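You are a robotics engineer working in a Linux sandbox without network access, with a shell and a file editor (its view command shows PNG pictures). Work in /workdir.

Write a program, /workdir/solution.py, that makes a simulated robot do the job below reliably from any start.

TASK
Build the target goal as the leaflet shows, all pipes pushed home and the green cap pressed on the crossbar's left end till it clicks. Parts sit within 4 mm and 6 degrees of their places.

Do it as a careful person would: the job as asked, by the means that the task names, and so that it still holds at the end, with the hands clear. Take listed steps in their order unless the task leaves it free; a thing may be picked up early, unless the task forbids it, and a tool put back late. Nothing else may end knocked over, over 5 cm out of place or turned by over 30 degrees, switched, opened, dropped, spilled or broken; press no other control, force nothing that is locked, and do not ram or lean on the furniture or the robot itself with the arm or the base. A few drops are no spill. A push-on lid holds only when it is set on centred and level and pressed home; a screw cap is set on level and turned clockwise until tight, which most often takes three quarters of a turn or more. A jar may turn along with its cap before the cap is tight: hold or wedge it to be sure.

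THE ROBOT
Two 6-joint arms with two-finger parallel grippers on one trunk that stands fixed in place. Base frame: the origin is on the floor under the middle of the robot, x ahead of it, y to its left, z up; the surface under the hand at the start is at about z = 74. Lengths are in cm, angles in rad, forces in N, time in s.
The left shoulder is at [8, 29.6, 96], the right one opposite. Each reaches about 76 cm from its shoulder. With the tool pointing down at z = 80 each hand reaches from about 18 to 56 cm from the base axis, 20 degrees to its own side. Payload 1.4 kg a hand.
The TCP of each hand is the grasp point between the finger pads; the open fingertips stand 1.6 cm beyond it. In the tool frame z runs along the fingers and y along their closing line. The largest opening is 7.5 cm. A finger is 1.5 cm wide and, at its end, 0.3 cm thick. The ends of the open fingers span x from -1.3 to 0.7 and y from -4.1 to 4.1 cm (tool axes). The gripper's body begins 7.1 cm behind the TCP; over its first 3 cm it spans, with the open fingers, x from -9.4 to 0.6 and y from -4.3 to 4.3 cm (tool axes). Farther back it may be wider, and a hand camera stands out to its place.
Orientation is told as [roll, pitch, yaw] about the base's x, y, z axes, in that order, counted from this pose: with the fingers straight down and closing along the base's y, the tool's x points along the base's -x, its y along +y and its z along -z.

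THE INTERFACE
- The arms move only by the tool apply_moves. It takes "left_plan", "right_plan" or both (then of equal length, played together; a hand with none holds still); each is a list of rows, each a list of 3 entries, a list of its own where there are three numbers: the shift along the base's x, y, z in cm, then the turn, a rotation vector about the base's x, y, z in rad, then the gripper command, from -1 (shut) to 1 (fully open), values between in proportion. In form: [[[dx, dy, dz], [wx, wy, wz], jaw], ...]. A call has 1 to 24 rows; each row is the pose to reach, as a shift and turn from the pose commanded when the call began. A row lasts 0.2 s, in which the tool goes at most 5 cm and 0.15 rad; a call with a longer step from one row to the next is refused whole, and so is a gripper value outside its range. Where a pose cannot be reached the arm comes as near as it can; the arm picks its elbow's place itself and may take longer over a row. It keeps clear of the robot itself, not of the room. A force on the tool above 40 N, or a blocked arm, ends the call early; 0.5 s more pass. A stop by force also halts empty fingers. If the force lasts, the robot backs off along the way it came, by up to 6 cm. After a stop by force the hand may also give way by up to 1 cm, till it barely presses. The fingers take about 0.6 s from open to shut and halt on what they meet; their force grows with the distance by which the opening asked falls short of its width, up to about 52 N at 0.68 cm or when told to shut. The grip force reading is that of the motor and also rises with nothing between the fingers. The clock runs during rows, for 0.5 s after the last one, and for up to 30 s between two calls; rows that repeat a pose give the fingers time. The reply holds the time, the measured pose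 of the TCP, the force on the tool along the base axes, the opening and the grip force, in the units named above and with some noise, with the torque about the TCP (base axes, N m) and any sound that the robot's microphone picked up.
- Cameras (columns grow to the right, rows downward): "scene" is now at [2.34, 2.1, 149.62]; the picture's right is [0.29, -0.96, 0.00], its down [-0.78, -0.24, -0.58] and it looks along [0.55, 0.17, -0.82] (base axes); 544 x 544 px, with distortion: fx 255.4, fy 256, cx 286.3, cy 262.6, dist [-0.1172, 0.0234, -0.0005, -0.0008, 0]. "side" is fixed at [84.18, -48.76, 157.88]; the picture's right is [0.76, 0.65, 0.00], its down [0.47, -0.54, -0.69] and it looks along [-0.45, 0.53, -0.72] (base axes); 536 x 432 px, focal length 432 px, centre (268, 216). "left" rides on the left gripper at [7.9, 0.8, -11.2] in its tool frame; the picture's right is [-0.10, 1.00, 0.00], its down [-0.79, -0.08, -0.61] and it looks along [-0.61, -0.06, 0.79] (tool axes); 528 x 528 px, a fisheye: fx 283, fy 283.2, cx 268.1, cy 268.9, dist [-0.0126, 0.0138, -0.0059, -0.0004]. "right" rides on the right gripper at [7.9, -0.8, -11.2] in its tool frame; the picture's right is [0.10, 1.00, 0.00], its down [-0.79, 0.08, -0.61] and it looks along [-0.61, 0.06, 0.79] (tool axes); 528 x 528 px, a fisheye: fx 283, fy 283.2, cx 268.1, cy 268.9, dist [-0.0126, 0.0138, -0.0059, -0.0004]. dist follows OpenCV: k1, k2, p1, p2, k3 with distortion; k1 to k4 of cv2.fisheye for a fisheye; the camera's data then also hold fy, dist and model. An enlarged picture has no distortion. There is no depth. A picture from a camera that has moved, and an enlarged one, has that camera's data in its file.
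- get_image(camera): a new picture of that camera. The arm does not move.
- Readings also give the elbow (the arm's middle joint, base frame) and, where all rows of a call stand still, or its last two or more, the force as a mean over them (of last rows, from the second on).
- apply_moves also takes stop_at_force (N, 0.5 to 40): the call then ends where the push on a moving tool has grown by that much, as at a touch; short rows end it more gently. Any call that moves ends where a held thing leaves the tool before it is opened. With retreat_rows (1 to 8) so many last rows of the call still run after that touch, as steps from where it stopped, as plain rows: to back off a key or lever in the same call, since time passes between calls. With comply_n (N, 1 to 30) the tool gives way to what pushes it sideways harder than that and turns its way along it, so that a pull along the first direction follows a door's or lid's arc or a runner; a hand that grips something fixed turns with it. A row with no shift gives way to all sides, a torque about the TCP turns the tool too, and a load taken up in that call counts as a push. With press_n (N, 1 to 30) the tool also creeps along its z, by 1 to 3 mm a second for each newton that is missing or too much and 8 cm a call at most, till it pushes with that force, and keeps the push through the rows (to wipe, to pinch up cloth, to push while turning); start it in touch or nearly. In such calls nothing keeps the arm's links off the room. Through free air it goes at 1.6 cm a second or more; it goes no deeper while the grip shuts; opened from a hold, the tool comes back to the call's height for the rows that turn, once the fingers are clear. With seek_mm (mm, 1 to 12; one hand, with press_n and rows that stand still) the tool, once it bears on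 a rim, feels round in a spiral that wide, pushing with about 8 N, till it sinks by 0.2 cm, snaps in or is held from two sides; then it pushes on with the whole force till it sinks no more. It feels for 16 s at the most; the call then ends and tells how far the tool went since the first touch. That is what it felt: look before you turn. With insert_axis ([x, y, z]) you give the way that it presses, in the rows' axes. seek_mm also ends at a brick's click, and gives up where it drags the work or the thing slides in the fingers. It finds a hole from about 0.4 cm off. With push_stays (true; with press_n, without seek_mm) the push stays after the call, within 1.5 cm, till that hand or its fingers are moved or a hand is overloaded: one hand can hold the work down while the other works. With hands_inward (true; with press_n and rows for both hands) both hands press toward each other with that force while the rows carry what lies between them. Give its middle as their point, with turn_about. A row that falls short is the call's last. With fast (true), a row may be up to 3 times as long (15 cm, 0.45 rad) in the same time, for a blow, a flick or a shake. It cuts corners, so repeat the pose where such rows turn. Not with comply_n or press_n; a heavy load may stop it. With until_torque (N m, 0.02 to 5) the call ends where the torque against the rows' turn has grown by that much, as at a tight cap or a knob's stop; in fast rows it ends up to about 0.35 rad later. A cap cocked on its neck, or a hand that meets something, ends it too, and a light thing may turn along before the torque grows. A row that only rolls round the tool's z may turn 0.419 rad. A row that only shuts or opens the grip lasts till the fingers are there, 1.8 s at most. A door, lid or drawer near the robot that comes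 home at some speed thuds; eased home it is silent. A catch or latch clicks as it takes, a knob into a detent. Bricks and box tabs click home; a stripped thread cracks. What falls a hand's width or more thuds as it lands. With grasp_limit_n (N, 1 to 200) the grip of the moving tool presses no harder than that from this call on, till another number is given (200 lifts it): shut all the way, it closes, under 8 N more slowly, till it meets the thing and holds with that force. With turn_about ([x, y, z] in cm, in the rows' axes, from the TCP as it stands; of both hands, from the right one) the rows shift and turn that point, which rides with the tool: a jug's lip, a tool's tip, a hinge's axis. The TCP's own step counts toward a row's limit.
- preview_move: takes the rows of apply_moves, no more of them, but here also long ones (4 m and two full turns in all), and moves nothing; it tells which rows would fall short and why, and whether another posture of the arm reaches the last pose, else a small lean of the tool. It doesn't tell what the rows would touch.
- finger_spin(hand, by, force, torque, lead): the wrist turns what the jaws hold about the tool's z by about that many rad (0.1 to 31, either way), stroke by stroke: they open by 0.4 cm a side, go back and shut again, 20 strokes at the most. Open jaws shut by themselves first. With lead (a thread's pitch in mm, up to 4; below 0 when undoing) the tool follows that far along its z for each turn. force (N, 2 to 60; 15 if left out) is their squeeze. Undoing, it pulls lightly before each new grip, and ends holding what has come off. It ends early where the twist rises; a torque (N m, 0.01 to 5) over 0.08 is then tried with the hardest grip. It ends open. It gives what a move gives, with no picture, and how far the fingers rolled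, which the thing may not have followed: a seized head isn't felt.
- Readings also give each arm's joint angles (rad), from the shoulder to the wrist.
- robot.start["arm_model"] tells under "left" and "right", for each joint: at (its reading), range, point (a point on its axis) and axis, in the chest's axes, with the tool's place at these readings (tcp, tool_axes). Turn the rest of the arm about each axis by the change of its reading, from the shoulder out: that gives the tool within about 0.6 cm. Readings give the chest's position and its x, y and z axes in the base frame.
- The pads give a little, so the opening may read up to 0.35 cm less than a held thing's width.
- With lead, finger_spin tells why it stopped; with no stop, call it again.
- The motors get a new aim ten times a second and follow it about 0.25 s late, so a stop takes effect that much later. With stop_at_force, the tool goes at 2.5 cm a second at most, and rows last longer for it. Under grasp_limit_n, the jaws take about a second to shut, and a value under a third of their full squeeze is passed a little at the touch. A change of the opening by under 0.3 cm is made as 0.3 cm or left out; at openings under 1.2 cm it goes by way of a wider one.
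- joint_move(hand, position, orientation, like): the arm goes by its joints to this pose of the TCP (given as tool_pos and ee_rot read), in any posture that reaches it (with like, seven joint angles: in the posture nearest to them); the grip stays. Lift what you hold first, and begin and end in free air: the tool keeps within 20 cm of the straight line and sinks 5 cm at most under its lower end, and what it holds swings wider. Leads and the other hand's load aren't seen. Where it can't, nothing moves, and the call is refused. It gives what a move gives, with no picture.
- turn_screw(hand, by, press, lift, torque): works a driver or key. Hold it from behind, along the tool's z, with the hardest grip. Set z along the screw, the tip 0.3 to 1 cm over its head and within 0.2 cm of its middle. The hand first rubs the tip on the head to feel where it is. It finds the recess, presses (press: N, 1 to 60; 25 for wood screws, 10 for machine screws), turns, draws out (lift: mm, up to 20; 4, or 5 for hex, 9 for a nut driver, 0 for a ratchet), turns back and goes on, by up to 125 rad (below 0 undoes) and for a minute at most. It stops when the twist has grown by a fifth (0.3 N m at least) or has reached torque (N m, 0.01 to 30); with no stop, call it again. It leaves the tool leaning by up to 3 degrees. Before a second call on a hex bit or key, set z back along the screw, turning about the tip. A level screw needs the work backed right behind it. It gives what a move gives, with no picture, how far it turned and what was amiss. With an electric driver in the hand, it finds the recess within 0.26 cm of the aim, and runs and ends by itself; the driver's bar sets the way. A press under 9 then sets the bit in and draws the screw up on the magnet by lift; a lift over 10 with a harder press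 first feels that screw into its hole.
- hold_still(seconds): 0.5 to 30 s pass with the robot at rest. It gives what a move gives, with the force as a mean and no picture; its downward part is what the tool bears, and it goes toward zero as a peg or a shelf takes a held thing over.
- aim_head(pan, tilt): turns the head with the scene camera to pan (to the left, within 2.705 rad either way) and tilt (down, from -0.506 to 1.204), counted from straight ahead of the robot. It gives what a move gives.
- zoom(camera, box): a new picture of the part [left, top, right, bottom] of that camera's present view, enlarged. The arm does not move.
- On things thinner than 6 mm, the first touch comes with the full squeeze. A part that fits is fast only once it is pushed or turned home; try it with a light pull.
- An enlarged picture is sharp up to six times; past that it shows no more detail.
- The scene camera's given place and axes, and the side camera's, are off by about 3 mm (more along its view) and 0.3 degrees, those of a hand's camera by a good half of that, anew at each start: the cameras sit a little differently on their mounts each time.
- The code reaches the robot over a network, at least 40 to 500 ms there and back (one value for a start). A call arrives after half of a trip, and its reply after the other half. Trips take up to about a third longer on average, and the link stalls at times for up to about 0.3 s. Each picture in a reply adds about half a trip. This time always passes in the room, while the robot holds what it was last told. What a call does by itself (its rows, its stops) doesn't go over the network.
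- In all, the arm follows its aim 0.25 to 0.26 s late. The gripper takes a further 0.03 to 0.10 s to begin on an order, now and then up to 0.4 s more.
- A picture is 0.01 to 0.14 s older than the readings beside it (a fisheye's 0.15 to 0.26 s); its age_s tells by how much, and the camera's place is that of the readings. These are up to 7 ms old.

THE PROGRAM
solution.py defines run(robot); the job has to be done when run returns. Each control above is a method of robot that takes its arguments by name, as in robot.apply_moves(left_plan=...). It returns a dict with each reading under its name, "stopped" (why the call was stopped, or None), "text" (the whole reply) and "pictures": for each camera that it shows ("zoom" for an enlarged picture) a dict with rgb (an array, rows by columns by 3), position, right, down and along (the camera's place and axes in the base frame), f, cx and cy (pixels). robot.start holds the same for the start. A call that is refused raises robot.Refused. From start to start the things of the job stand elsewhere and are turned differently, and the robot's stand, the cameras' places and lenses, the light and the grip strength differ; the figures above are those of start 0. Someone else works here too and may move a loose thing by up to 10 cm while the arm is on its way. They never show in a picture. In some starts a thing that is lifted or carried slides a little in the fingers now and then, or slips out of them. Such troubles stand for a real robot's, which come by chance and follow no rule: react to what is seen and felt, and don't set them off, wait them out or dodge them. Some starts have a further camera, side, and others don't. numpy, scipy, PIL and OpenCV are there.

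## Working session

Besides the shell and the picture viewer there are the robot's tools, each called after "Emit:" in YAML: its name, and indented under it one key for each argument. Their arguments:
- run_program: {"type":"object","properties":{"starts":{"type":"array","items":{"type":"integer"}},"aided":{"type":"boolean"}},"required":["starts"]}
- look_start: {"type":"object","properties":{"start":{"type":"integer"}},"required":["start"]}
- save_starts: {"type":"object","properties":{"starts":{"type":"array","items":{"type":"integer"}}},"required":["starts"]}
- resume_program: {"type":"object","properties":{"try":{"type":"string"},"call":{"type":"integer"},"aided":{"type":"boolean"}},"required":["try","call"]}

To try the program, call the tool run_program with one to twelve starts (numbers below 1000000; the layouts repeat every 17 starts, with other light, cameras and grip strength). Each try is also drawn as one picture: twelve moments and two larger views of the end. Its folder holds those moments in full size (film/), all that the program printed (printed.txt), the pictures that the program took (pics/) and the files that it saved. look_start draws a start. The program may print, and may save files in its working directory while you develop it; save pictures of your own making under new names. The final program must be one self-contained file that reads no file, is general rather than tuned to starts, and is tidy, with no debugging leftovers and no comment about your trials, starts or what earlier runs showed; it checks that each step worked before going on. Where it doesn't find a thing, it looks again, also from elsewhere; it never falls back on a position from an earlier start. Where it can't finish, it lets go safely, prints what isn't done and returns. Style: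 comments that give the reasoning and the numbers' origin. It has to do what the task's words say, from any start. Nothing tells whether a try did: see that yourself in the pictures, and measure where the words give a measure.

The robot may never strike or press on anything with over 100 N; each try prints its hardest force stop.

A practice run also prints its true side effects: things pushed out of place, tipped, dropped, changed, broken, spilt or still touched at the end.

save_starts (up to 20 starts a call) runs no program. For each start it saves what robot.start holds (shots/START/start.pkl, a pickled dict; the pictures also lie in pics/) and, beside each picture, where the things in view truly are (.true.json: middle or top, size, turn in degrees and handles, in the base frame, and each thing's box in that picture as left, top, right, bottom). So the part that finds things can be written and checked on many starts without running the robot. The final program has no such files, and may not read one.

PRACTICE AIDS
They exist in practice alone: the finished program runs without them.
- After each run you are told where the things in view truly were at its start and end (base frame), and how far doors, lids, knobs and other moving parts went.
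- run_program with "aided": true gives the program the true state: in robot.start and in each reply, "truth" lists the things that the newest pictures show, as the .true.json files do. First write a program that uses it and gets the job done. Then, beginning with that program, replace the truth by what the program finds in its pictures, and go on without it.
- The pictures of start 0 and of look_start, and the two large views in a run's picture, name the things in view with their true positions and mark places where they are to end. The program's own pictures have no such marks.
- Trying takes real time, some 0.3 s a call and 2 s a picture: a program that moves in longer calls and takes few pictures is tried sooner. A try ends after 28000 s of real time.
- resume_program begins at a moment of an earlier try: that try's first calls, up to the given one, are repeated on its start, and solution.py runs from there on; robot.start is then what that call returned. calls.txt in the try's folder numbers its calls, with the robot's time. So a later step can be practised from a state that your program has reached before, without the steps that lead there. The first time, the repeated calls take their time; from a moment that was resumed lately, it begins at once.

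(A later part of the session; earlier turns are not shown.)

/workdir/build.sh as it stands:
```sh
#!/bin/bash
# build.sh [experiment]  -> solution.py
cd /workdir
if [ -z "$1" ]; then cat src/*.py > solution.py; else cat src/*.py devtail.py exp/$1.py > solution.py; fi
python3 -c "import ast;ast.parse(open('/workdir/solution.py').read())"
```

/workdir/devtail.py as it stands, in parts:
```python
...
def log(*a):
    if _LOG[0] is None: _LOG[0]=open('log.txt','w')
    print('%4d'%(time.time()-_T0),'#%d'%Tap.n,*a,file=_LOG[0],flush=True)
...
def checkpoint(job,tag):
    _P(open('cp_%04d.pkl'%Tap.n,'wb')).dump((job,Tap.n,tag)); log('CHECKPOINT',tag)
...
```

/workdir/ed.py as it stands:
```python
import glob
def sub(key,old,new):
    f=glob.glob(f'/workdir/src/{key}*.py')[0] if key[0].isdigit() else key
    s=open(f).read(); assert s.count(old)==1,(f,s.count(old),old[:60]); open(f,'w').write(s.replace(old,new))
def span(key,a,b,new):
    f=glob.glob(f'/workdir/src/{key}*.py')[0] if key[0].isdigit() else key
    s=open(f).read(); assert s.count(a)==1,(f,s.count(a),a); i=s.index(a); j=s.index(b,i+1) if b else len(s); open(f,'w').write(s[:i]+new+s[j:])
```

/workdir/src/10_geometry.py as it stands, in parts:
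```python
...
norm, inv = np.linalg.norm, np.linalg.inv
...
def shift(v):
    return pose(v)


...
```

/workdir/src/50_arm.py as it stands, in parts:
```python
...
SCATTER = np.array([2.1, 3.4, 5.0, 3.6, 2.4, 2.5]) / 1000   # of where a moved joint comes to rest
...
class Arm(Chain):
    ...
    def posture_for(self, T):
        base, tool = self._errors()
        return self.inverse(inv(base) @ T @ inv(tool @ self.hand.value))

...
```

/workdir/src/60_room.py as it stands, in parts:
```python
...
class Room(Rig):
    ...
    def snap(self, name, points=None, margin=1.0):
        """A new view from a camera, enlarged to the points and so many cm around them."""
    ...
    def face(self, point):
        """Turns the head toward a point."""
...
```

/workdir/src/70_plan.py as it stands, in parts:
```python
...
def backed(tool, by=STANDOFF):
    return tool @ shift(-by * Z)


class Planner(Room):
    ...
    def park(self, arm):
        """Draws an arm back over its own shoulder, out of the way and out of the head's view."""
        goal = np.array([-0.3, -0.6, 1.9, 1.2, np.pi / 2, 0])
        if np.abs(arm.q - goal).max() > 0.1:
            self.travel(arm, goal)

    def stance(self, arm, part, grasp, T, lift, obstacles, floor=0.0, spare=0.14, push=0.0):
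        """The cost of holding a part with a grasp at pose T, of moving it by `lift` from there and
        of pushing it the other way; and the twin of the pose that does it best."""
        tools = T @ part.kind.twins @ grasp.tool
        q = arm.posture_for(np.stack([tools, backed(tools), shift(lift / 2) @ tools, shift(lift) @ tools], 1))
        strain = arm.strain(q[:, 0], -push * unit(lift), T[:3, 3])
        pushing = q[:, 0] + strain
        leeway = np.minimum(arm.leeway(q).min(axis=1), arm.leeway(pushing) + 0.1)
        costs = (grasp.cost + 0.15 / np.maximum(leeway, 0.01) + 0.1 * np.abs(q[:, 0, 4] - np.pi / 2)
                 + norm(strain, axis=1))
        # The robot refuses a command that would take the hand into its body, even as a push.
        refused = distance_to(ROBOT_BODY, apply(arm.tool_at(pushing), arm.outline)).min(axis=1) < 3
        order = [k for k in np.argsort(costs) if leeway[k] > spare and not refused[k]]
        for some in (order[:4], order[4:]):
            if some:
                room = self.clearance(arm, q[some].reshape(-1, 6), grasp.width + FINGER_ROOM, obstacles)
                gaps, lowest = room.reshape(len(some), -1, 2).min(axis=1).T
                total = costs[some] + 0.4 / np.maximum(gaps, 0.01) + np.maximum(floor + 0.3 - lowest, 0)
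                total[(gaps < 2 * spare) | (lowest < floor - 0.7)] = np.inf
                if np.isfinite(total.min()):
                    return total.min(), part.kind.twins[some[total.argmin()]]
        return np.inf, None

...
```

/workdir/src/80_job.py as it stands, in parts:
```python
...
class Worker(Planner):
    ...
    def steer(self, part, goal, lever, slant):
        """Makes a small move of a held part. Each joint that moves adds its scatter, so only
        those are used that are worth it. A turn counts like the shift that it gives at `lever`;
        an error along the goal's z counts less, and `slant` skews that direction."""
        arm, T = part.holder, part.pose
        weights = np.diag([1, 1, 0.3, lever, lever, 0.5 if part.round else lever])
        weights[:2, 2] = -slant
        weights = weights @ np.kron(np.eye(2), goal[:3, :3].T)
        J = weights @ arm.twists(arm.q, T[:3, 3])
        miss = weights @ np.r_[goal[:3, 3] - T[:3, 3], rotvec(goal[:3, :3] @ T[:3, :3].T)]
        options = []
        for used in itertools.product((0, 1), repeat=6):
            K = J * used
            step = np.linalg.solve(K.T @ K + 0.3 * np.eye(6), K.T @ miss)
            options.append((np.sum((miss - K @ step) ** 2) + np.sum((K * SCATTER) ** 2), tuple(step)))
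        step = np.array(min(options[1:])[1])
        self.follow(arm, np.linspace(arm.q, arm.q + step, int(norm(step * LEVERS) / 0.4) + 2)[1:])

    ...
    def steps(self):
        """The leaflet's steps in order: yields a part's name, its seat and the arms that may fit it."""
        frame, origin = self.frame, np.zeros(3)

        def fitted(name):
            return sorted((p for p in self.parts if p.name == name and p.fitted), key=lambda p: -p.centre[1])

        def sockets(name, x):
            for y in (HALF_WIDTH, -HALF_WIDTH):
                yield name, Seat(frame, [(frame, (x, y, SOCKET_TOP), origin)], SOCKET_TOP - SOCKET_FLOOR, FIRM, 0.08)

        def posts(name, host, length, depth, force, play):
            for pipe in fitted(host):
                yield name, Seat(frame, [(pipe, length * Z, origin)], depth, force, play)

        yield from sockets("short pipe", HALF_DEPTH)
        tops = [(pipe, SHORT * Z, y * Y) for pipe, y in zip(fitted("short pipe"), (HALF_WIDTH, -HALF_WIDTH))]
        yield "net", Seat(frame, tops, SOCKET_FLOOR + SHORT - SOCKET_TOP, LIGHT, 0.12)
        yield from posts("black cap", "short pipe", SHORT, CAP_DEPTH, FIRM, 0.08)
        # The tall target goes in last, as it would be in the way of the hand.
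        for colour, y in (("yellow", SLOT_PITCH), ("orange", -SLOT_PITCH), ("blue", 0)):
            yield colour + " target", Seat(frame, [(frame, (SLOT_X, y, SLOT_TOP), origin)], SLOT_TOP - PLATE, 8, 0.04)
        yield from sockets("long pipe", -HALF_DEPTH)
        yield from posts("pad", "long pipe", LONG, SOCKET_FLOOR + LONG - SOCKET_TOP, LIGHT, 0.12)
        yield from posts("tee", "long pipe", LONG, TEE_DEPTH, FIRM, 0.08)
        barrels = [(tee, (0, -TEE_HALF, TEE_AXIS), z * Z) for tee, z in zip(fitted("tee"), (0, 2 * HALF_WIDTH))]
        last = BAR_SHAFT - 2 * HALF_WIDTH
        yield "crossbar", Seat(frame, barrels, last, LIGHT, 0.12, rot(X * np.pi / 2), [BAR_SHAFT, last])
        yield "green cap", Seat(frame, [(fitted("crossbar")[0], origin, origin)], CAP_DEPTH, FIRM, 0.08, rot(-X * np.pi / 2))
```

```bash
cd /workdir && cat > lg.sh <<'E'
#!/bin/bash
# lg.sh run [from-call] [to-call] [pattern]
awk -v a=${2:-0} -v b=${3:-99999} '{n=substr($2,2)+0; if($2!~/^#/)n=last; last=n; if(n>=a&&n<=b)print}' /workdir/runs/$1*/log.txt | grep -E "${4:-STEP|route|OFFSET|press|END|REPLY|grip|SETB|Error}" | sed -e 's/gates.*//' -e 's/  */ /g' -e 's/^ *[0-9]* #/#/' | cut -c1-${W:-150}
E
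chmod +x lg.sh; ./lg.sh 013 0 9999 "STEP|route|END|REPLY"; grep TRUE runs/013_start10/log.txt | tail -15 | cut -c1-150; tail -3 runs/013_start10/log.txt | cut -c1-100; grep STEP runs/013_start10/log.txt
```

```text
#364 STEP 6 orange target
#364 route orange target [ 34.83 -36.45 78.36] pick right at[-0. -0.2 6. ] z[ 0. 0. -1.] x[-0. -1. 0.] w0.8 0.1s
#373 route orange target [ 34.7 -36.5 82.81] fit 0.1s
#420 END [-0.06 -0.03 0.03] [ 0.01 0.05 -0.09]
#420 STEP 7 blue target
#420 route blue target [ 54.75 -36.44 80.32] pick right at[-0.2 0. 8.9] z[ 0.5 0. -0.9] x[-0.9 0. -0.5] w5.2 0.1s
#429 route blue target [ 54.37 -36.39 84.79] fit 0.1s
#462 END [0.01 0.04 0.07] [-0.04 -0.68 0.1 ]
#462 STEP 8 long pipe
#462 route long pipe [37.5 17.59 76.88] pick left at[-0.1 0. 8.7] z[-0.9 0. -0.5] x[-0.5 0. 0.9] w2.1 0.4s
#470 route long pipe [37.49 17.69 81.28] fit 0.2s
#503 END [-0.01 -0. -0.03] [-0.24 0.34 0. ]
#503 STEP 9 long pipe
#503 route long pipe [37.47 23.1 76.88] pick right at[-0.1 0. 8.7] z[-0.9 0. -0.5] x[-0.5 0. 0.9] w2.1 0.4s
#516 route long pipe [37.34 23.13 81.09] fit 0.2s
#550 END [-0.02 -0.04 0.06] [-0.12 0.23 0. ]
#550 STEP 10 pad
#550 route pad [42.41 34.79 80.1 ] pick left at[-0.2 0. 9.4] z[ 0.5 0. -0.9] x[-0.9 0. -0.5] w4.0 0.6s
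#561 route pad [42.38 34.82 84.52] fit 0.5s
#596 END [-0.15 -0. -0. ] [-0.06 -0.05 0. ]
#596 STEP 11 pad
#596 route pad [32.51 34.33 80.11] pick right at[-0.1 0. 9.3] z[ 0.9 0. -0.5] x[-0.5 0. -0.9] w4.0 0.8s
#610 route pad [32.47 34.18 84.59] fit 0.5s
#643 END [-0.01 0.02 0. ] [-0.29 0.01 0. ]
#643 STEP 12 tee
#643 route tee [ 39.31 -27.96 77.18] pick right at[-0. -0.2 3.8] z[ 0. 0.5 -0.9] x[-0. -0.9 -0.5] w2.9 0.6s
#653 route tee [ 39.34 -27.98 81.57] fit 0.5s
#702 END [-0.12 -0.05 -0.02] [ 0.17 -0.62 0.67]
#702 STEP 13 tee
#702 route tee [ 31.81 -27.98 77.18] pick right at[-0.2 0. 3.7] z[ 0.3 0. -1. ] x[-1. 0. -0.3] w4.4 0.6s
#712 route tee [ 32.17 -27.98 81.61] fit 0.5s
#751 END [-0.12 0.05 -0.05] [-0.01 0.34 -0.47]
#751 STEP 14 crossbar
#751 route crossbar [46.05 28.65 76.89] pick left at[-0.1 0. 17.2] z[-0.9 0. -0.5] x[-0.5 0. 0.9] w2.1 1.0s
#759 route crossbar [45.77 28.76 81.03] pass at[-0. 0. 23.2] z[-1. 0. -0.] x[-0. 0. 1.] w2.1 0.2s
#772 route crossbar [ 31.17 -7.11 108.17] fit 0.1s
1600 #751 TRUE frame [46.  -6.  76.9] -96.0 0 believed [46.04 -6.05 74.  ]
1600 #751 TRUE net [6.03 0.03 9.9 ] yaw 180.0 tilt 0.0 [ 5.9 13.9] believed [ 5.93 -0.05  9.89] [-0.03 -0.05 -0.05]
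1600 #751 TRUE yellow target [-0.51  6.78  4.2 ] yaw 0.0 tilt 0.0 [0.4 8.1] believed [-0.51  6.77  4.1 ] [-0.26 -0.46 -0.26]
1600 #751 TRUE blue target [-0.51  0.05  6.2 ] yaw 0.0 tilt 0.0 [ 0.4 12.1] believed [-0.54  0.04  6.12] [-0.   -0.13 -0.02]
1600 #751 TRUE orange target [-0.49 -6.79  4.2 ] yaw 180.0 tilt 0.0 [0.4 8.1] believed [-0.55 -6.83  4.12] [ 0.08 -0.07 -0.02]
1600 #751 TRUE pad [ -5.93 -12.49  11.4 ] yaw 114.0 tilt 0.0 [ 5.9 16.9] believed [ -6.01 -12.43  11.39] [-0.12  0.08  8.41]
1600 #751 TRUE pad [-6.14 12.53 11.4 ] yaw 226.0 tilt 0.0 [ 5.9 16.9] believed [-6.07 12.56 11.36] [ 0.03  0.05 -1.39]
1600 #751 TRUE long pipe [ -5.93 -12.49  11.4 ] yaw 168.0 tilt 180.0 [ 2.9 19.9] believed [ -6.02 -12.51  11.4 ] [ 0.04  0.15 -1.31]
1600 #751 TRUE long pipe [-6.14 12.53 11.4 ] yaw 230.0 tilt 180.0 [ 2.9 19.9] believed [-5.99 12.55 11.37] [-0.32  0.09  2.53]
1600 #751 TRUE short pipe [  6.13 -12.43   9.4 ] yaw -78.0 tilt 0.0 [ 2.9 15.9] believed [  5.96 -12.56   9.41] [ 0.15  0.11 -5.63]
1600 #751 TRUE short pipe [ 5.92 12.59  9.4 ] yaw 94.0 tilt 180.0 [ 2.9 15.9] believed [ 5.98 12.46  9.35] [-0.44 -0.05 -2.7 ]
1600 #751 TRUE tee [ -6.03 -12.5   20.2 ] yaw 1.0 tilt 0.0 [17.5 22.9] believed [ -6.1  -12.46  20.02] [-0.01  0.34 -0.47]
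1600 #751 TRUE tee [-6.14 12.53 20.2 ] yaw 1.0 tilt 0.0 [17.5 22.9] believed [-6.12 12.54 20.01] [ 0.18 -0.63  0.7 ]
1600 #751 TRUE black cap [ 5.92 12.59 15.2 ] yaw -68.0 tilt 0.0 [14.1 16.3] believed [ 6.   12.48 15.06] [-0.01 -0.31 -8.15]
1600 #751 TRUE black cap [  6.13 -12.43  15.2 ] yaw 17.0 tilt 0.0 [14.1 16.3] believed [  5.97 -12.46  15.08] [ 0.02 -0.36  4.07]
    raise Setback(f"the {part.name} does not go in")
<run_path>.Setback: the crossbar does not go in

 660 #364 STEP 6 orange target
 770 #420 STEP 7 blue target
 857 #462 STEP 8 long pipe
 957 #503 STEP 9 long pipe
1075 #550 STEP 10 pad
1182 #596 STEP 11 pad
1293 #643 STEP 12 tee
1448 #702 STEP 13 tee
1600 #751 STEP 14 crossbar
```

```bash
cd /workdir && ./lg.sh 013 373 420; ./lg.sh 013 712 740; ./lg.sh 013 751 9999 | head -50; ls runs/013_start10/ov_077* 
```

```text
#373 route orange target [ 34.7 -36.5 82.81] fit 0.1s
#381 OFFSET [-0.02 -0.04 4.3 ] [ 0.98 0.43 -1.06] 
#384 OFFSET [0.44 0.21 2.82] [ 0.98 -0.05 0.74] 
#387 OFFSET [0.14 0.03 2.16] [0.49 0.63 0.23] 
#390 OFFSET [0.14 0.03 2.16] [0.48 0.59 0.23] 
#393 OFFSET [0.14 0.03 2.17] [0.45 0.56 0.24] 
#396 OFFSET [0.14 0.03 2.17] [0.44 0.53 0.24] 
#399 OFFSET [0.14 0.03 2.17] [0.43 0.5 0.25] 
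#402 OFFSET [0.13 0.03 2.17] [0.39 0.48 0.12] 
#405 OFFSET [0.13 0.02 2.17] [0.36 0.46 0.14] 
#408 OFFSET [-0.02 -0.07 1.36] [-0.01 1.1 0.69] 
#410 press 4 F [0.9 0.1 2.7] [-0.07 0.01 -0.05] [0.34 0.19 0.17] 0.71
#411 press 8 F [-0.5 -0.4 3.4] [-0.1 0.05 -0.12] [0.44 0.26 0.18] 0.71
#412 press 2.0 F [-0.1 -0.2 2.8] [-0.07 -0. -0.1 ] [0.36 0.22 0.16] 0.71
#413 press 0 F [0.7 0.3 2.3] [-0.04 -0.04 -0.09] [0.27 0.16 0.16] 0.71
#415 OFFSET [-0.02 -0.07 0. ] [0.18 0.23 0.12] 
#416 grip right (2.51,) 2.52 0.1
#420 END [-0.06 -0.03 0.03] [ 0.01 0.05 -0.09]
#420 STEP 7 blue target
#420 route blue target [ 54.75 -36.44 80.32] pick right at[-0.2 0. 8.9] z[ 0.5 0. -0.9] x[-0.9 0. -0.5] w5.2 0.1s
#712 route tee [ 32.17 -27.98 81.61] fit 0.5s
#720 OFFSET [-0.09 -0.05 5.08] [-0.21 -0.63 -0.43] 
#723 OFFSET [-0.15 -0.08 3.16] [-0.4 -0.23 -0.41] 
#726 OFFSET [0.14 0.05 2.75] [-0.44 -0.26 -0.32] 
#729 OFFSET [0.08 0.01 2.74] [-0.51 -0.11 -0.33] 
#731 press 4 F [1.4 1.1 6. ] [-0.03 -0.03 2.01] [-0.68 0.4 -0.29] 4.35
#733 OFFSET [ 0.02 -0.01 2.04] [-0.69 0.43 -0.33] 
#734 press 4 F [1.9 1.1 5.2] [ 0.02 -0.01 1.86] [-0.69 0.43 -0.34] 4.35
#735 press 8 F [0.6 1. 7.5] [-0.02 -0.04 1.74] [-0.55 0.17 -0.35] 4.35
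#736 press 12 F [ 1.2 0.9 10.1] [-0.07 -0.07 1.52] [-0.63 0.32 -0.35] 4.35
#737 press 16 F [ 0.6 0.6 10.4] [-0.18 -0.11 0.91] [-0.69 0.47 -0.33] 4.35
#738 press 16 F [ 0.6 0.4 10.6] [-0.2 -0.13 0.47] [-0.79 0.67 -0.34] 4.35
#739 press 20 F [ 1. 0.6 15.6] [-0.19 -0.14 -0.13] [-0.76 0.62 -0.34] 4.35
#740 press 20 F [ 0.8 0.7 19.6] [-0.17 -0.09 -0.25] [-0.51 0.35 -0.32] 4.35
#751 END [-0.12 0.05 -0.05] [-0.01 0.34 -0.47]
#751 STEP 14 crossbar
#751 route crossbar [46.05 28.65 76.89] pick left at[-0.1 0. 17.2] z[-0.9 0. -0.5] x[-0.5 0. 0.9] w2.1 1.0s
#758 grip left (0, 200) 2.04 54.3
#759 route crossbar [45.77 28.76 81.03] pass at[-0. 0. 23.2] z[-1. 0. -0.] x[-0. 0. 1.] w2.1 0.2s
#768 grip right (0, 200) 2.04 54.2
#769 grip left (3.84,) 3.84 0.0
#772 route crossbar [ 31.17 -7.11 108.17] fit 0.1s
#782 OFFSET [-0.06 -0.68 33.91] [ 0.87 -1.44 0. ] 
#787 OFFSET [-0.14 -0.3 32.47] [-0.11 0.2 0. ] 
#792 OFFSET [-0.23 -0.25 31.82] [ 0.29 0.2 -0. ] 
#797 OFFSET [-0.14 -0.22 31.84] [ 0.28 0.06 -0. ] 
#802 OFFSET [-0.1 -0.16 31.86] [ 0.18 0.06 -0. ] 
#807 OFFSET [ 0.04 -0.02 31.95] [-0.04 0.02 0. ] 
#812 OFFSET [-0.08 -0. 30.84] [ 0.09 -0.27 0. ] 
#826 OFFSET [ 1.26 -0.85 10.16] [-2.48 -3.06 0. ] 
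#831 OFFSET [ 1.62 -1.24 9.92] [-3.92 -4.76 0. ] 
#836 OFFSET [ 1.43 -1.34 9.86] [-4.33 -4.19 0. ] 
#841 OFFSET [ 1.43 -1.29 9.86] [-4.23 -4.25 0. ] 
#846 OFFSET [ 1.41 -1.27 9.84] [-4.2 -4.13 0. ] 
#851 OFFSET [ 1.42 -1.24 9.85] [-4.13 -4.2 0. ] 
#856 OFFSET [ 1.44 -1.22 9.87] [-4.06 -4.24 0. ] 
#861 OFFSET [ 1.44 -1.17 9.86] [-3.95 -4.26 0. ] 
#866 OFFSET [ 1.44 -1.16 9.86] [-3.91 -4.24 0. ] 
#871 OFFSET [ 1.44 -1.14 9.86] [-3.87 -4.32 0. ] 
#876 OFFSET [ 1.45 -1.13 9.87] [-3.82 -4.3 0. ] 
#881 OFFSET [ 1.45 -1.11 9.86] [-3.8 -4.28 0. ] 
#886 OFFSET [ 1.47 -1.12 9.88] [-3.8 -4.32 0. ] 
#891 OFFSET [ 1.46 -1.1 9.87] [-3.76 -4.3 0. ] 
#896 OFFSET [ 1.45 -1.08 9.87] [-3.65 -4.24 0. ] 
#901 OFFSET [ 1.43 -1.07 9.86] [-3.67 -4.27 0. ] 
#906 OFFSET [ 1.44 -1.04 9.87] [-3.56 -4.31 0. ] 
#911 OFFSET [ 1.43 -1.05 9.87] [-3.63 -4.32 0. ] 
#916 OFFSET [ 1.44 -1.04 9.88] [-3.58 -4.35 0. ] 
#921 OFFSET [ 1.41 -1.01 9.87] [-3.5 -4.24 0. ] 
#926 OFFSET [ 1.41 -0.98 9.87] [-3.41 -4.28 0. ] 
#931 OFFSET [ 1.41 -0.97 9.87] [-3.36 -4.29 0. ] 
#936 OFFSET [ 1.41 -0.96 9.87] [-3.34 -4.38 0. ] 
#941 OFFSET [ 1.38 -1.02 9.87] [-3.57 -3.85 0. ] 
runs/013_start10/ov_0775.jpg
runs/013_start10/ov_0778.jpg
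runs/013_start10/ov_0779.jpg
```

View /workdir/runs/013_start10/film.png

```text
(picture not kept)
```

```bash
cd /workdir && python3 - <<'E'
from ed import *
sub('70','''        q = arm.posture_for(np.stack([tools, backed(tools), shift(lift / 2) @ tools, shift(lift) @ tools], 1))
''','''        way = np.linspace(0 * lift, lift, int(norm(lift) / 4) + 2)
        q = arm.posture_for(np.stack([shift(by) @ tools for by in way] + [backed(tools)], 1))
''')
sub('80','np.sum((K * SCATTER) ** 2)','np.sum((K * SCATTER) ** 2) / 2')
sub('80','8, 0.04)','8, 0.06)')
E
cat > exp/s1.py <<'E'
def experiment(robot,job,tag):
    job=Worker(robot)
    for a in job.arms: job.park(a)
    views=[]
    for y in (36,0,-36):
        p=np.array([44,y,77.]); views.append(job.face(p)); views.append(job.snap('scene',[p],33))
    checkpoint(job,0)
E
./build.sh s1
```

```text
(no output)
```

Emit:
run_program:
  starts: [17,20,21,22,24,28,29,30,32,33]
  aided: true

```text
start 17: the program ran to its end; ended at 15 s after 11 calls; force stops 0; side effects: none; picture: runs/014_start17/film.png
truly, at the start (base frame, cm): goal frame middle [54.4, 10.5, 76.9], turned -85.0 degrees; long pipe middle [36.3, 37.6, 76.9], turned -90.0 degrees; short pipe middle [54.8, 37.6, 76.9], turned -90.0 degrees; post pad middle [35.1, 54.7, 79.5], turned -30.0 degrees; tee fitting middle [31.8, -13.0, 77.3], turned -90.0 degrees; slip cap middle [46.3, -13.0, 75.7], turned -90.0 degrees; long pipe middle [36.3, 32.1, 76.9], turned -90.0 degrees; short pipe middle [54.8, 32.1, 76.9], turned -90.0 degrees; post pad middle [56.9, 49.9, 80.1], turned -101.0 degrees; tee fitting middle [39.3, -13.0, 77.3], turned -90.0 degrees; slip cap middle [51.7, -12.4, 75.7], turned 61.0 degrees; net panel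 middle [44.8, -28.5, 78.6], turned 0.0 degrees; yellow target middle [44.8, -21.5, 78.4], turned -90.0 degrees; blue target middle [54.8, -21.5, 80.4], turned -90.0 degrees; orange target middle [34.8, -21.5, 78.4], turned -90.0 degrees; crossbar middle [44.8, 43.1, 76.9], turned -90.0 degrees
truly, at the end (base frame, cm): goal frame middle [54.4, 10.5, 76.9], turned -85.0 degrees; long pipe middle [36.3, 37.6, 76.9], turned -90.0 degrees; short pipe middle [54.8, 37.6, 76.9], turned -90.0 degrees; post pad middle [35.1, 54.7, 79.5], turned -30.0 degrees; tee fitting middle [31.8, -13.0, 77.3], turned -90.0 degrees; slip cap middle [46.3, -13.0, 75.7], turned -90.0 degrees; long pipe middle [36.3, 32.1, 76.9], turned -90.0 degrees; short pipe middle [54.8, 32.1, 76.9], turned -90.0 degrees; post pad middle [56.9, 49.9, 80.1], turned -101.0 degrees; tee fitting middle [39.3, -13.0, 77.3], turned -90.0 degrees; slip cap middle [51.7, -12.4, 75.7], turned 61.0 degrees; net panel middle [44.8, -28.5, 78.6], turned 0.0 degrees; yellow target middle [44.8, -21.5, 78.4], turned -90.0 degrees; blue target middle [54.8, -21.5, 80.4], turned -90.0 degrees; orange target middle [34.8, -21.5, 78.4], turned -90.0 degrees; crossbar middle [44.8, 43.1, 76.9], turned -90.0 degrees

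start 20: the program ran to its end; ended at 15 s after 11 calls; force stops 0; side effects: none; picture: runs/014_start20/film.png
truly, at the start (base frame, cm): goal frame middle [46.4, -9.9, 76.9], turned -107.0 degrees; long pipe middle [36.3, 17.6, 76.9], turned -90.0 degrees; short pipe middle [54.8, 17.6, 76.9], turned -90.0 degrees; post pad middle [39.0, 34.7, 79.5], turned 74.0 degrees; tee fitting middle [31.8, -33.0, 77.3], turned -90.0 degrees; slip cap middle [46.9, -35.1, 75.7], turned -124.0 degrees; long pipe middle [36.3, 12.1, 76.9], turned -90.0 degrees; short pipe middle [54.8, 12.1, 76.9], turned -90.0 degrees; post pad middle [29.2, 35.0, 79.5], turned -122.0 degrees; tee fitting middle [39.3, -33.0, 77.3], turned -90.0 degrees; slip cap middle [52.3, -33.0, 75.7], turned -90.0 degrees; net panel middle [50.9, -56.1, 78.0], turned 0.0 degrees; yellow target middle [44.8, -41.5, 78.4], turned -90.0 degrees; blue target middle [54.8, -41.5, 80.4], turned -90.0 degrees; orange target middle [34.8, -41.5, 78.4], turned -90.0 degrees; crossbar middle [44.8, 23.1, 76.9], turned -90.0 degrees
truly, at the end (base frame, cm): goal frame middle [46.4, -9.9, 76.9], turned -107.0 degrees; long pipe middle [36.3, 17.6, 76.9], turned -90.0 degrees; short pipe middle [54.8, 17.6, 76.9], turned -90.0 degrees; post pad middle [39.0, 34.7, 79.5], turned 74.0 degrees; tee fitting middle [31.8, -33.0, 77.3], turned -90.0 degrees; slip cap middle [46.9, -35.1, 75.7], turned -124.0 degrees; long pipe middle [36.3, 12.1, 76.9], turned -90.0 degrees; short pipe middle [54.8, 12.1, 76.9], turned -90.0 degrees; post pad middle [29.2, 35.0, 79.5], turned -122.0 degrees; tee fitting middle [39.3, -33.0, 77.3], turned -90.0 degrees; slip cap middle [52.3, -33.0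, 75.7], turned -90.0 degrees; net panel middle [50.9, -56.1, 78.0], turned 0.0 degrees; yellow target middle [44.8, -41.5, 78.4], turned -90.0 degrees; blue target middle [54.8, -41.5, 80.4], turned -90.0 degrees; orange target middle [34.8, -41.5, 78.4], turned -90.0 degrees; crossbar middle [44.8, 23.1, 76.9], turned -90.0 degrees

start 21: the program ran to its end; ended at 18 s after 12 calls; force stops 0; side effects: none; picture: runs/014_start21/film.png
truly, at the start (base frame, cm): goal frame middle [43.9, -10.4, 76.9], turned -94.0 degrees; long pipe middle [30.8, 16.4, 76.9], turned -87.0 degrees; short pipe middle [49.3, 17.2, 76.9], turned -87.0 degrees; post pad middle [52.3, 36.9, 79.5], turned 70.0 degrees; tee fitting middle [26.8, -33.0, 77.3], turned -90.0 degrees; slip cap middle [41.3, -33.0, 75.7], turned -90.0 degrees; long pipe middle [31.1, 10.9, 76.9], turned -87.0 degrees; short pipe middle [49.6, 11.7, 76.9], turned -87.0 degrees; post pad middle [48.5, 28.7, 80.1], turned -15.0 degrees; tee fitting middle [34.3, -33.0, 77.3], turned -90.0 degrees; slip cap middle [47.3, -33.0, 75.7], turned -90.0 degrees; net panel middle [44.3, -56.6, 78.0], turned -5.0 degrees; yellow target middle [39.8, -41.5, 78.4], turned -90.0 degrees; blue target middle [49.8, -41.5, 80.4], turned -90.0 degrees; orange target middle [29.8, -41.5, 78.4], turned -90.0 degrees; crossbar middle [39.1, 22.3, 76.9], turned -87.0 degrees
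truly, at the end (base frame, cm): goal frame middle [43.9, -10.4, 76.9], turned -94.0 degrees; long pipe middle [30.8, 16.4, 76.9], turned -87.0 degrees; short pipe middle [49.3, 17.2, 76.9], turned -87.0 degrees; post pad middle [52.3, 36.9, 79.5], turned 70.0 degrees; tee fitting middle [26.8, -33.0, 77.3], turned -90.0 degrees; slip cap middle [41.3, -33.0, 75.7], turned -90.0 degrees; long pipe middle [31.1, 10.9, 76.9], turned -87.0 degrees; short pipe middle [49.6, 11.7, 76.9], turned -87.0 degrees; post pad middle [48.5, 28.7, 80.1], turned -15.0 degrees; tee fitting middle [34.3, -33.0, 77.3], turned -90.0 degrees; slip cap middle [47.3, -33.0, 75.7], turned -90.0 degrees; net panel middle [44.3, -56.6, 78.0], turned -5.0 degrees; yellow target middle [39.8, -41.5, 78.4], turned -90.0 degrees; blue target middle [49.8, -41.5, 80.4], turned -90.0 degrees; orange target middle [29.8, -41.5, 78.4], turned -90.0 degrees; crossbar middle [39.1, 22.3, 76.9], turned -87.0 degrees

start 22: the program ran to its end; ended at 19 s after 11 calls; force stops 0; side effects: none; picture: runs/014_start22/film.png
truly, at the start (base frame, cm): goal frame middle [37.6, -4.9, 76.9], turned -82.0 degrees; long pipe middle [27.9, 23.0, 76.9], turned -88.0 degrees; short pipe middle [46.4, 23.7, 76.9], turned -88.0 degrees; post pad middle [24.0, 35.1, 80.1], turned -142.0 degrees; tee fitting middle [21.8, -28.0, 77.3], turned -90.0 degrees; slip cap middle [36.3, -28.0, 75.7], turned -90.0 degrees; long pipe middle [28.1, 17.5, 76.9], turned -88.0 degrees; short pipe middle [46.6, 18.2, 76.9], turned -88.0 degrees; post pad middle [43.1, 34.5, 80.1], turned -88.0 degrees; tee fitting middle [29.3, -28.0, 77.3], turned -90.0 degrees; slip cap middle [38.8, -32.3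, 75.7], turned 7.0 degrees; net panel middle [36.2, -51.2, 78.0], turned -178.0 degrees; yellow target middle [34.8, -36.5, 78.4], turned -90.0 degrees; blue target middle [44.8, -36.5, 80.4], turned -90.0 degrees; orange target middle [24.8, -36.5, 78.4], turned -90.0 degrees; crossbar middle [36.2, 28.8, 76.9], turned -88.0 degrees
truly, at the end (base frame, cm): goal frame middle [37.6, -4.9, 76.9], turned -82.0 degrees; long pipe middle [27.9, 23.0, 76.9], turned -88.0 degrees; short pipe middle [46.4, 23.7, 76.9], turned -88.0 degrees; post pad middle [24.0, 35.1, 80.1], turned -142.0 degrees; tee fitting middle [21.8, -28.0, 77.3], turned -90.0 degrees; slip cap middle [36.3, -28.0, 75.7], turned -90.0 degrees; long pipe middle [28.1, 17.5, 76.9], turned -88.0 degrees; short pipe middle [46.6, 18.2, 76.9], turned -88.0 degrees; post pad middle [43.1, 34.5, 80.1], turned -88.0 degrees; tee fitting middle [29.3, -28.0, 77.3], turned -90.0 degrees; slip cap middle [38.8, -32.3, 75.7], turned 7.0 degrees; net panel middle [36.2, -51.2, 78.0], turned -178.0 degrees; yellow target middle [34.8, -36.5, 78.4], turned -90.0 degrees; blue target middle [44.8, -36.5, 80.4], turned -90.0 degrees; orange target middle [24.8, -36.5, 78.4], turned -90.0 degrees; crossbar middle [36.2, 28.8, 76.9], turned -88.0 degrees

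start 24: the program ran to its end; ended at 17 s after 11 calls; force stops 0; side effects: none; picture: runs/014_start24/film.png
truly, at the start (base frame, cm): goal frame middle [58.7, -6.1, 76.9], turned -90.0 degrees; long pipe middle [46.3, 22.6, 76.9], turned -90.0 degrees; short pipe middle [64.8, 22.6, 76.9], turned -90.0 degrees; post pad middle [39.6, 34.8, 80.1], turned 162.0 degrees; tee fitting middle [41.8, -28.0, 77.3], turned -90.0 degrees; slip cap middle [58.7, -32.5, 75.7], turned 1.0 degrees; long pipe middle [46.3, 17.1, 76.9], turned -90.0 degrees; short pipe middle [64.8, 17.1, 76.9], turned -90.0 degrees; post pad middle [44.8, 42.0, 79.5], turned -136.0 degrees; tee fitting middle [49.3, -28.0, 77.3], turned -90.0 degrees; slip cap middle [64.9, -29.4, 75.7], turned -172.0 degrees; net panel middle [54.8, -43.5, 78.6], turned 0.0 degrees; yellow target middle [54.8, -36.5, 78.4], turned -90.0 degrees; blue target middle [64.8, -36.5, 80.4], turned -90.0 degrees; orange target middle [44.8, -36.5, 78.4], turned -90.0 degrees; crossbar middle [54.8, 28.1, 76.9], turned -90.0 degrees
truly, at the end (base frame, cm): goal frame middle [58.7, -6.1, 76.9], turned -90.0 degrees; long pipe middle [46.3, 22.6, 76.9], turned -90.0 degrees; short pipe middle [64.8, 22.6, 76.9], turned -90.0 degrees; post pad middle [39.6, 34.8, 80.1], turned 162.0 degrees; tee fitting middle [41.8, -28.0, 77.3], turned -90.0 degrees; slip cap middle [58.7, -32.5, 75.7], turned 1.0 degrees; long pipe middle [46.3, 17.1, 76.9], turned -90.0 degrees; short pipe middle [64.8, 17.1, 76.9], turned -90.0 degrees; post pad middle [44.8, 42.0, 79.5], turned -136.0 degrees; tee fitting middle [49.3, -28.0, 77.3], turned -90.0 degrees; slip cap middle [64.9, -29.4, 75.7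], turned -172.0 degrees; net panel middle [54.8, -43.5, 78.6], turned 0.0 degrees; yellow target middle [54.8, -36.5, 78.4], turned -90.0 degrees; blue target middle [64.8, -36.5, 80.4], turned -90.0 degrees; orange target middle [44.8, -36.5, 78.4], turned -90.0 degrees; crossbar middle [54.8, 28.1, 76.9], turned -90.0 degrees

start 28: the program ran to its end; ended at 15 s after 11 calls; force stops 0; side effects: none; picture: runs/014_start28/film.png
truly, at the start (base frame, cm): goal frame middle [44.1, -4.6, 76.9], turned -94.0 degrees; long pipe middle [31.3, 22.6, 76.9], turned -90.0 degrees; short pipe middle [49.8, 22.6, 76.9], turned -90.0 degrees; post pad middle [24.4, 34.9, 80.1], turned 165.0 degrees; tee fitting middle [26.8, -28.0, 77.3], turned -90.0 degrees; slip cap middle [41.2, -29.9, 75.7], turned -139.0 degrees; long pipe middle [31.3, 17.1, 76.9], turned -90.0 degrees; short pipe middle [49.8, 17.1, 76.9], turned -90.0 degrees; post pad middle [35.9, 41.3, 79.5], turned 13.0 degrees; tee fitting middle [34.3, -28.0, 77.3], turned -90.0 degrees; slip cap middle [47.3, -28.0, 75.7], turned -90.0 degrees; net panel middle [39.8, -43.5, 78.6], turned 0.0 degrees; yellow target middle [39.8, -36.5, 78.4], turned -90.0 degrees; blue target middle [49.8, -36.5, 80.4], turned -90.0 degrees; orange target middle [29.8, -36.5, 78.4], turned -90.0 degrees; crossbar middle [39.8, 28.1, 76.9], turned -90.0 degrees
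truly, at the end (base frame, cm): goal frame middle [44.1, -4.6, 76.9], turned -94.0 degrees; long pipe middle [31.3, 22.6, 76.9], turned -90.0 degrees; short pipe middle [49.8, 22.6, 76.9], turned -90.0 degrees; post pad middle [24.4, 34.9, 80.1], turned 165.0 degrees; tee fitting middle [26.8, -28.0, 77.3], turned -90.0 degrees; slip cap middle [41.2, -29.9, 75.7], turned -139.0 degrees; long pipe middle [31.3, 17.1, 76.9], turned -90.0 degrees; short pipe middle [49.8, 17.1, 76.9], turned -90.0 degrees; post pad middle [35.9, 41.3, 79.5], turned 13.0 degrees; tee fitting middle [34.3, -28.0, 77.3], turned -90.0 degrees; slip cap middle [47.3, -28.0, 75.7], turned -90.0 degrees; net panel middle [39.8, -43.5, 78.6], turned 0.0 degrees; yellow target middle [39.8, -36.5, 78.4], turned -90.0 degrees; blue target middle [49.8, -36.5, 80.4], turned -90.0 degrees; orange target middle [29.8, -36.5, 78.4], turned -90.0 degrees; crossbar middle [39.8, 28.1, 76.9], turned -90.0 degrees

start 29: the program ran to its end; ended at 15 s after 11 calls; force stops 0; side effects: none; picture: runs/014_start29/film.png
truly, at the start (base frame, cm): goal frame middle [53.6, 9.9, 76.9], turned -104.0 degrees; long pipe middle [36.6, 37.9, 76.9], turned -89.0 degrees; short pipe middle [55.1, 38.1, 76.9], turned -89.0 degrees; post pad middle [42.7, 57.4, 79.5], turned -167.0 degrees; tee fitting middle [31.8, -13.0, 77.3], turned -90.0 degrees; slip cap middle [45.7, -13.9, 75.7], turned 87.0 degrees; long pipe middle [36.6, 32.4, 76.9], turned -89.0 degrees; short pipe middle [55.1, 32.6, 76.9], turned -89.0 degrees; post pad middle [50.2, 57.1, 79.5], turned 171.0 degrees; tee fitting middle [39.3, -13.0, 77.3], turned -90.0 degrees; slip cap middle [52.3, -13.0,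 75.7], turned -90.0 degrees; net panel middle [44.8, -28.5, 78.6], turned 0.0 degrees; yellow target middle [44.8, -21.5, 78.4], turned -90.0 degrees; blue target middle [54.8, -21.5, 80.4], turned -90.0 degrees; orange target middle [34.8, -21.5, 78.4], turned -90.0 degrees; crossbar middle [45.0, 43.5, 76.9], turned -89.0 degrees
truly, at the end (base frame, cm): goal frame middle [53.6, 9.9, 76.9], turned -104.0 degrees; long pipe middle [36.6, 37.9, 76.9], turned -89.0 degrees; short pipe middle [55.1, 38.1, 76.9], turned -89.0 degrees; post pad middle [42.7, 57.4, 79.5], turned -167.0 degrees; tee fitting middle [31.8, -13.0, 77.3], turned -90.0 degrees; slip cap middle [45.7, -13.9, 75.7], turned 87.0 degrees; long pipe middle [36.6, 32.4, 76.9], turned -89.0 degrees; short pipe middle [55.1, 32.6, 76.9], turned -89.0 degrees; post pad middle [50.2, 57.1, 79.5], turned 171.0 degrees; tee fitting middle [39.3, -13.0, 77.3], turned -90.0 degrees; slip cap middle [52.3, -13.0, 75.7], turned -90.0 degrees; net panel middle [44.8, -28.5, 78.6], turned 0.0 degrees; yellow target middle [44.8, -21.5, 78.4], turned -90.0 degrees; blue target middle [54.8, -21.5, 80.4], turned -90.0 degrees; orange target middle [34.8, -21.5, 78.4], turned -90.0 degrees; crossbar middle [45.0, 43.5, 76.9], turned -89.0 degrees

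start 30: the program ran to its end; ended at 17 s after 11 calls; force stops 0; side effects: none; picture: runs/014_start30/film.png
truly, at the start (base frame, cm): goal frame middle [40.5, -4.7, 76.9], turned -103.0 degrees; long pipe middle [31.3, 22.6, 76.9], turned -90.0 degrees; short pipe middle [49.8, 22.6, 76.9], turned -90.0 degrees; post pad middle [31.3, 40.9, 79.5], turned 164.0 degrees; tee fitting middle [26.8, -28.0, 77.3], turned -90.0 degrees; slip cap middle [41.3, -28.0, 75.7], turned -90.0 degrees; long pipe middle [31.3, 17.1, 76.9], turned -90.0 degrees; short pipe middle [49.8, 17.1, 76.9], turned -90.0 degrees; post pad middle [45.0, 33.9, 80.1], turned -11.0 degrees; tee fitting middle [34.3, -28.0, 77.3], turned -90.0 degrees; slip cap middle [45.4, -32.9, 75.7], turned 69.0 degrees; net panel middle [39.8, -43.5, 78.6], turned 0.0 degrees; yellow target middle [39.8, -36.5, 78.4], turned -90.0 degrees; blue target middle [49.8, -36.5, 80.4], turned -90.0 degrees; orange target middle [29.8, -36.5, 78.4], turned -90.0 degrees; crossbar middle [39.8, 28.1, 76.9], turned -90.0 degrees
truly, at the end (base frame, cm): goal frame middle [40.5, -4.7, 76.9], turned -103.0 degrees; long pipe middle [31.3, 22.6, 76.9], turned -90.0 degrees; short pipe middle [49.8, 22.6, 76.9], turned -90.0 degrees; post pad middle [31.3, 40.9, 79.5], turned 164.0 degrees; tee fitting middle [26.8, -28.0, 77.3], turned -90.0 degrees; slip cap middle [41.3, -28.0, 75.7], turned -90.0 degrees; long pipe middle [31.3, 17.1, 76.9], turned -90.0 degrees; short pipe middle [49.8, 17.1, 76.9], turned -90.0 degrees; post pad middle [45.0, 33.9, 80.1], turned -11.0 degrees; tee fitting middle [34.3, -28.0, 77.3], turned -90.0 degrees; slip cap middle [45.4, -32.9,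 75.7], turned 69.0 degrees; net panel middle [39.8, -43.5, 78.6], turned 0.0 degrees; yellow target middle [39.8, -36.5, 78.4], turned -90.0 degrees; blue target middle [49.8, -36.5, 80.4], turned -90.0 degrees; orange target middle [29.8, -36.5, 78.4], turned -90.0 degrees; crossbar middle [39.8, 28.1, 76.9], turned -90.0 degrees

start 32: the program ran to its end; ended at 18 s after 11 calls; force stops 0; side effects: none; picture: runs/014_start32/film.png
truly, at the start (base frame, cm): goal frame middle [44.0, -4.6, 76.9], turned -102.0 degrees; long pipe middle [26.3, 22.6, 76.9], turned -90.0 degrees; short pipe middle [44.8, 22.6, 76.9], turned -90.0 degrees; post pad middle [39.5, 40.4, 79.5], turned -161.0 degrees; tee fitting middle [21.8, -28.0, 77.3], turned -90.0 degrees; slip cap middle [36.3, -28.0, 75.7], turned -90.0 degrees; long pipe middle [26.3, 17.1, 76.9], turned -90.0 degrees; short pipe middle [44.8, 17.1, 76.9], turned -90.0 degrees; post pad middle [41.8, 33.5, 80.1], turned -90.0 degrees; tee fitting middle [29.3, -28.0, 77.3], turned -90.0 degrees; slip cap middle [42.3, -28.0, 75.7], turned -90.0 degrees; net panel middle [38.5, -52.9, 78.0], turned 1.0 degrees; yellow target middle [34.8, -36.5, 78.4], turned -90.0 degrees; blue target middle [44.8, -36.5, 80.4], turned -90.0 degrees; orange target middle [24.8, -36.5, 78.4], turned -90.0 degrees; crossbar middle [34.8, 28.1, 76.9], turned -90.0 degrees
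truly, at the end (base frame, cm): goal frame middle [44.0, -4.6, 76.9], turned -102.0 degrees; long pipe middle [26.3, 22.6, 76.9], turned -90.0 degrees; short pipe middle [44.8, 22.6, 76.9], turned -90.0 degrees; post pad middle [39.5, 40.4, 79.5], turned -161.0 degrees; tee fitting middle [21.8, -28.0, 77.3], turned -90.0 degrees; slip cap middle [36.3, -28.0, 75.7], turned -90.0 degrees; long pipe middle [26.3, 17.1, 76.9], turned -90.0 degrees; short pipe middle [44.8, 17.1, 76.9], turned -90.0 degrees; post pad middle [41.8, 33.5, 80.1], turned -90.0 degrees; tee fitting middle [29.3, -28.0, 77.3], turned -90.0 degrees; slip cap middle [42.3, -28.0, 75.7], turned -90.0 degrees; net panel middle [38.5, -52.9, 78.0], turned 1.0 degrees; yellow target middle [34.8, -36.5, 78.4], turned -90.0 degrees; blue target middle [44.8, -36.5, 80.4], turned -90.0 degrees; orange target middle [24.8, -36.5, 78.4], turned -90.0 degrees; crossbar middle [34.8, 28.1, 76.9], turned -90.0 degrees

start 33: the program ran to its end; ended at 14 s after 11 calls; force stops 0; side effects: none; picture: runs/014_start33/film.png
truly, at the start (base frame, cm): goal frame middle [54.8, -5.1, 76.9], turned -89.0 degrees; long pipe middle [41.3, 22.6, 76.9], turned -90.0 degrees; short pipe middle [59.8, 22.6, 76.9], turned -90.0 degrees; post pad middle [36.9, 33.7, 80.1], turned 73.0 degrees; tee fitting middle [36.8, -28.0, 77.3], turned -90.0 degrees; slip cap middle [53.3, -33.9, 75.7], turned -104.0 degrees; long pipe middle [41.3, 17.1, 76.9], turned -90.0 degrees; short pipe middle [59.8, 17.1, 76.9], turned -90.0 degrees; post pad middle [51.8, 41.7, 79.5], turned -112.0 degrees; tee fitting middle [44.3, -28.0, 77.3], turned -90.0 degrees; slip cap middle [57.3, -28.0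, 75.7], turned -90.0 degrees; net panel middle [49.2, -50.3, 78.0], turned 176.0 degrees; yellow target middle [49.8, -36.5, 78.4], turned -90.0 degrees; blue target middle [59.8, -36.5, 80.4], turned -90.0 degrees; orange target middle [39.8, -36.5, 78.4], turned -90.0 degrees; crossbar middle [49.8, 28.1, 76.9], turned -90.0 degrees
truly, at the end (base frame, cm): goal frame middle [54.8, -5.1, 76.9], turned -89.0 degrees; long pipe middle [41.3, 22.6, 76.9], turned -90.0 degrees; short pipe middle [59.8, 22.6, 76.9], turned -90.0 degrees; post pad middle [36.9, 33.7, 80.1], turned 73.0 degrees; tee fitting middle [36.8, -28.0, 77.3], turned -90.0 degrees; slip cap middle [53.3, -33.9, 75.7], turned -104.0 degrees; long pipe middle [41.3, 17.1, 76.9], turned -90.0 degrees; short pipe middle [59.8, 17.1, 76.9], turned -90.0 degrees; post pad middle [51.8, 41.7, 79.5], turned -112.0 degrees; tee fitting middle [44.3, -28.0, 77.3], turned -90.0 degrees; slip cap middle [57.3, -28.0, 75.7], turned -90.0 degrees; net panel middle [49.2, -50.3, 78.0], turned 176.0 degrees; yellow target middle [49.8, -36.5, 78.4], turned -90.0 degrees; blue target middle [59.8, -36.5, 80.4], turned -90.0 degrees; orange target middle [39.8, -36.5, 78.4], turned -90.0 degrees; crossbar middle [49.8, 28.1, 76.9], turned -90.0 degrees
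```

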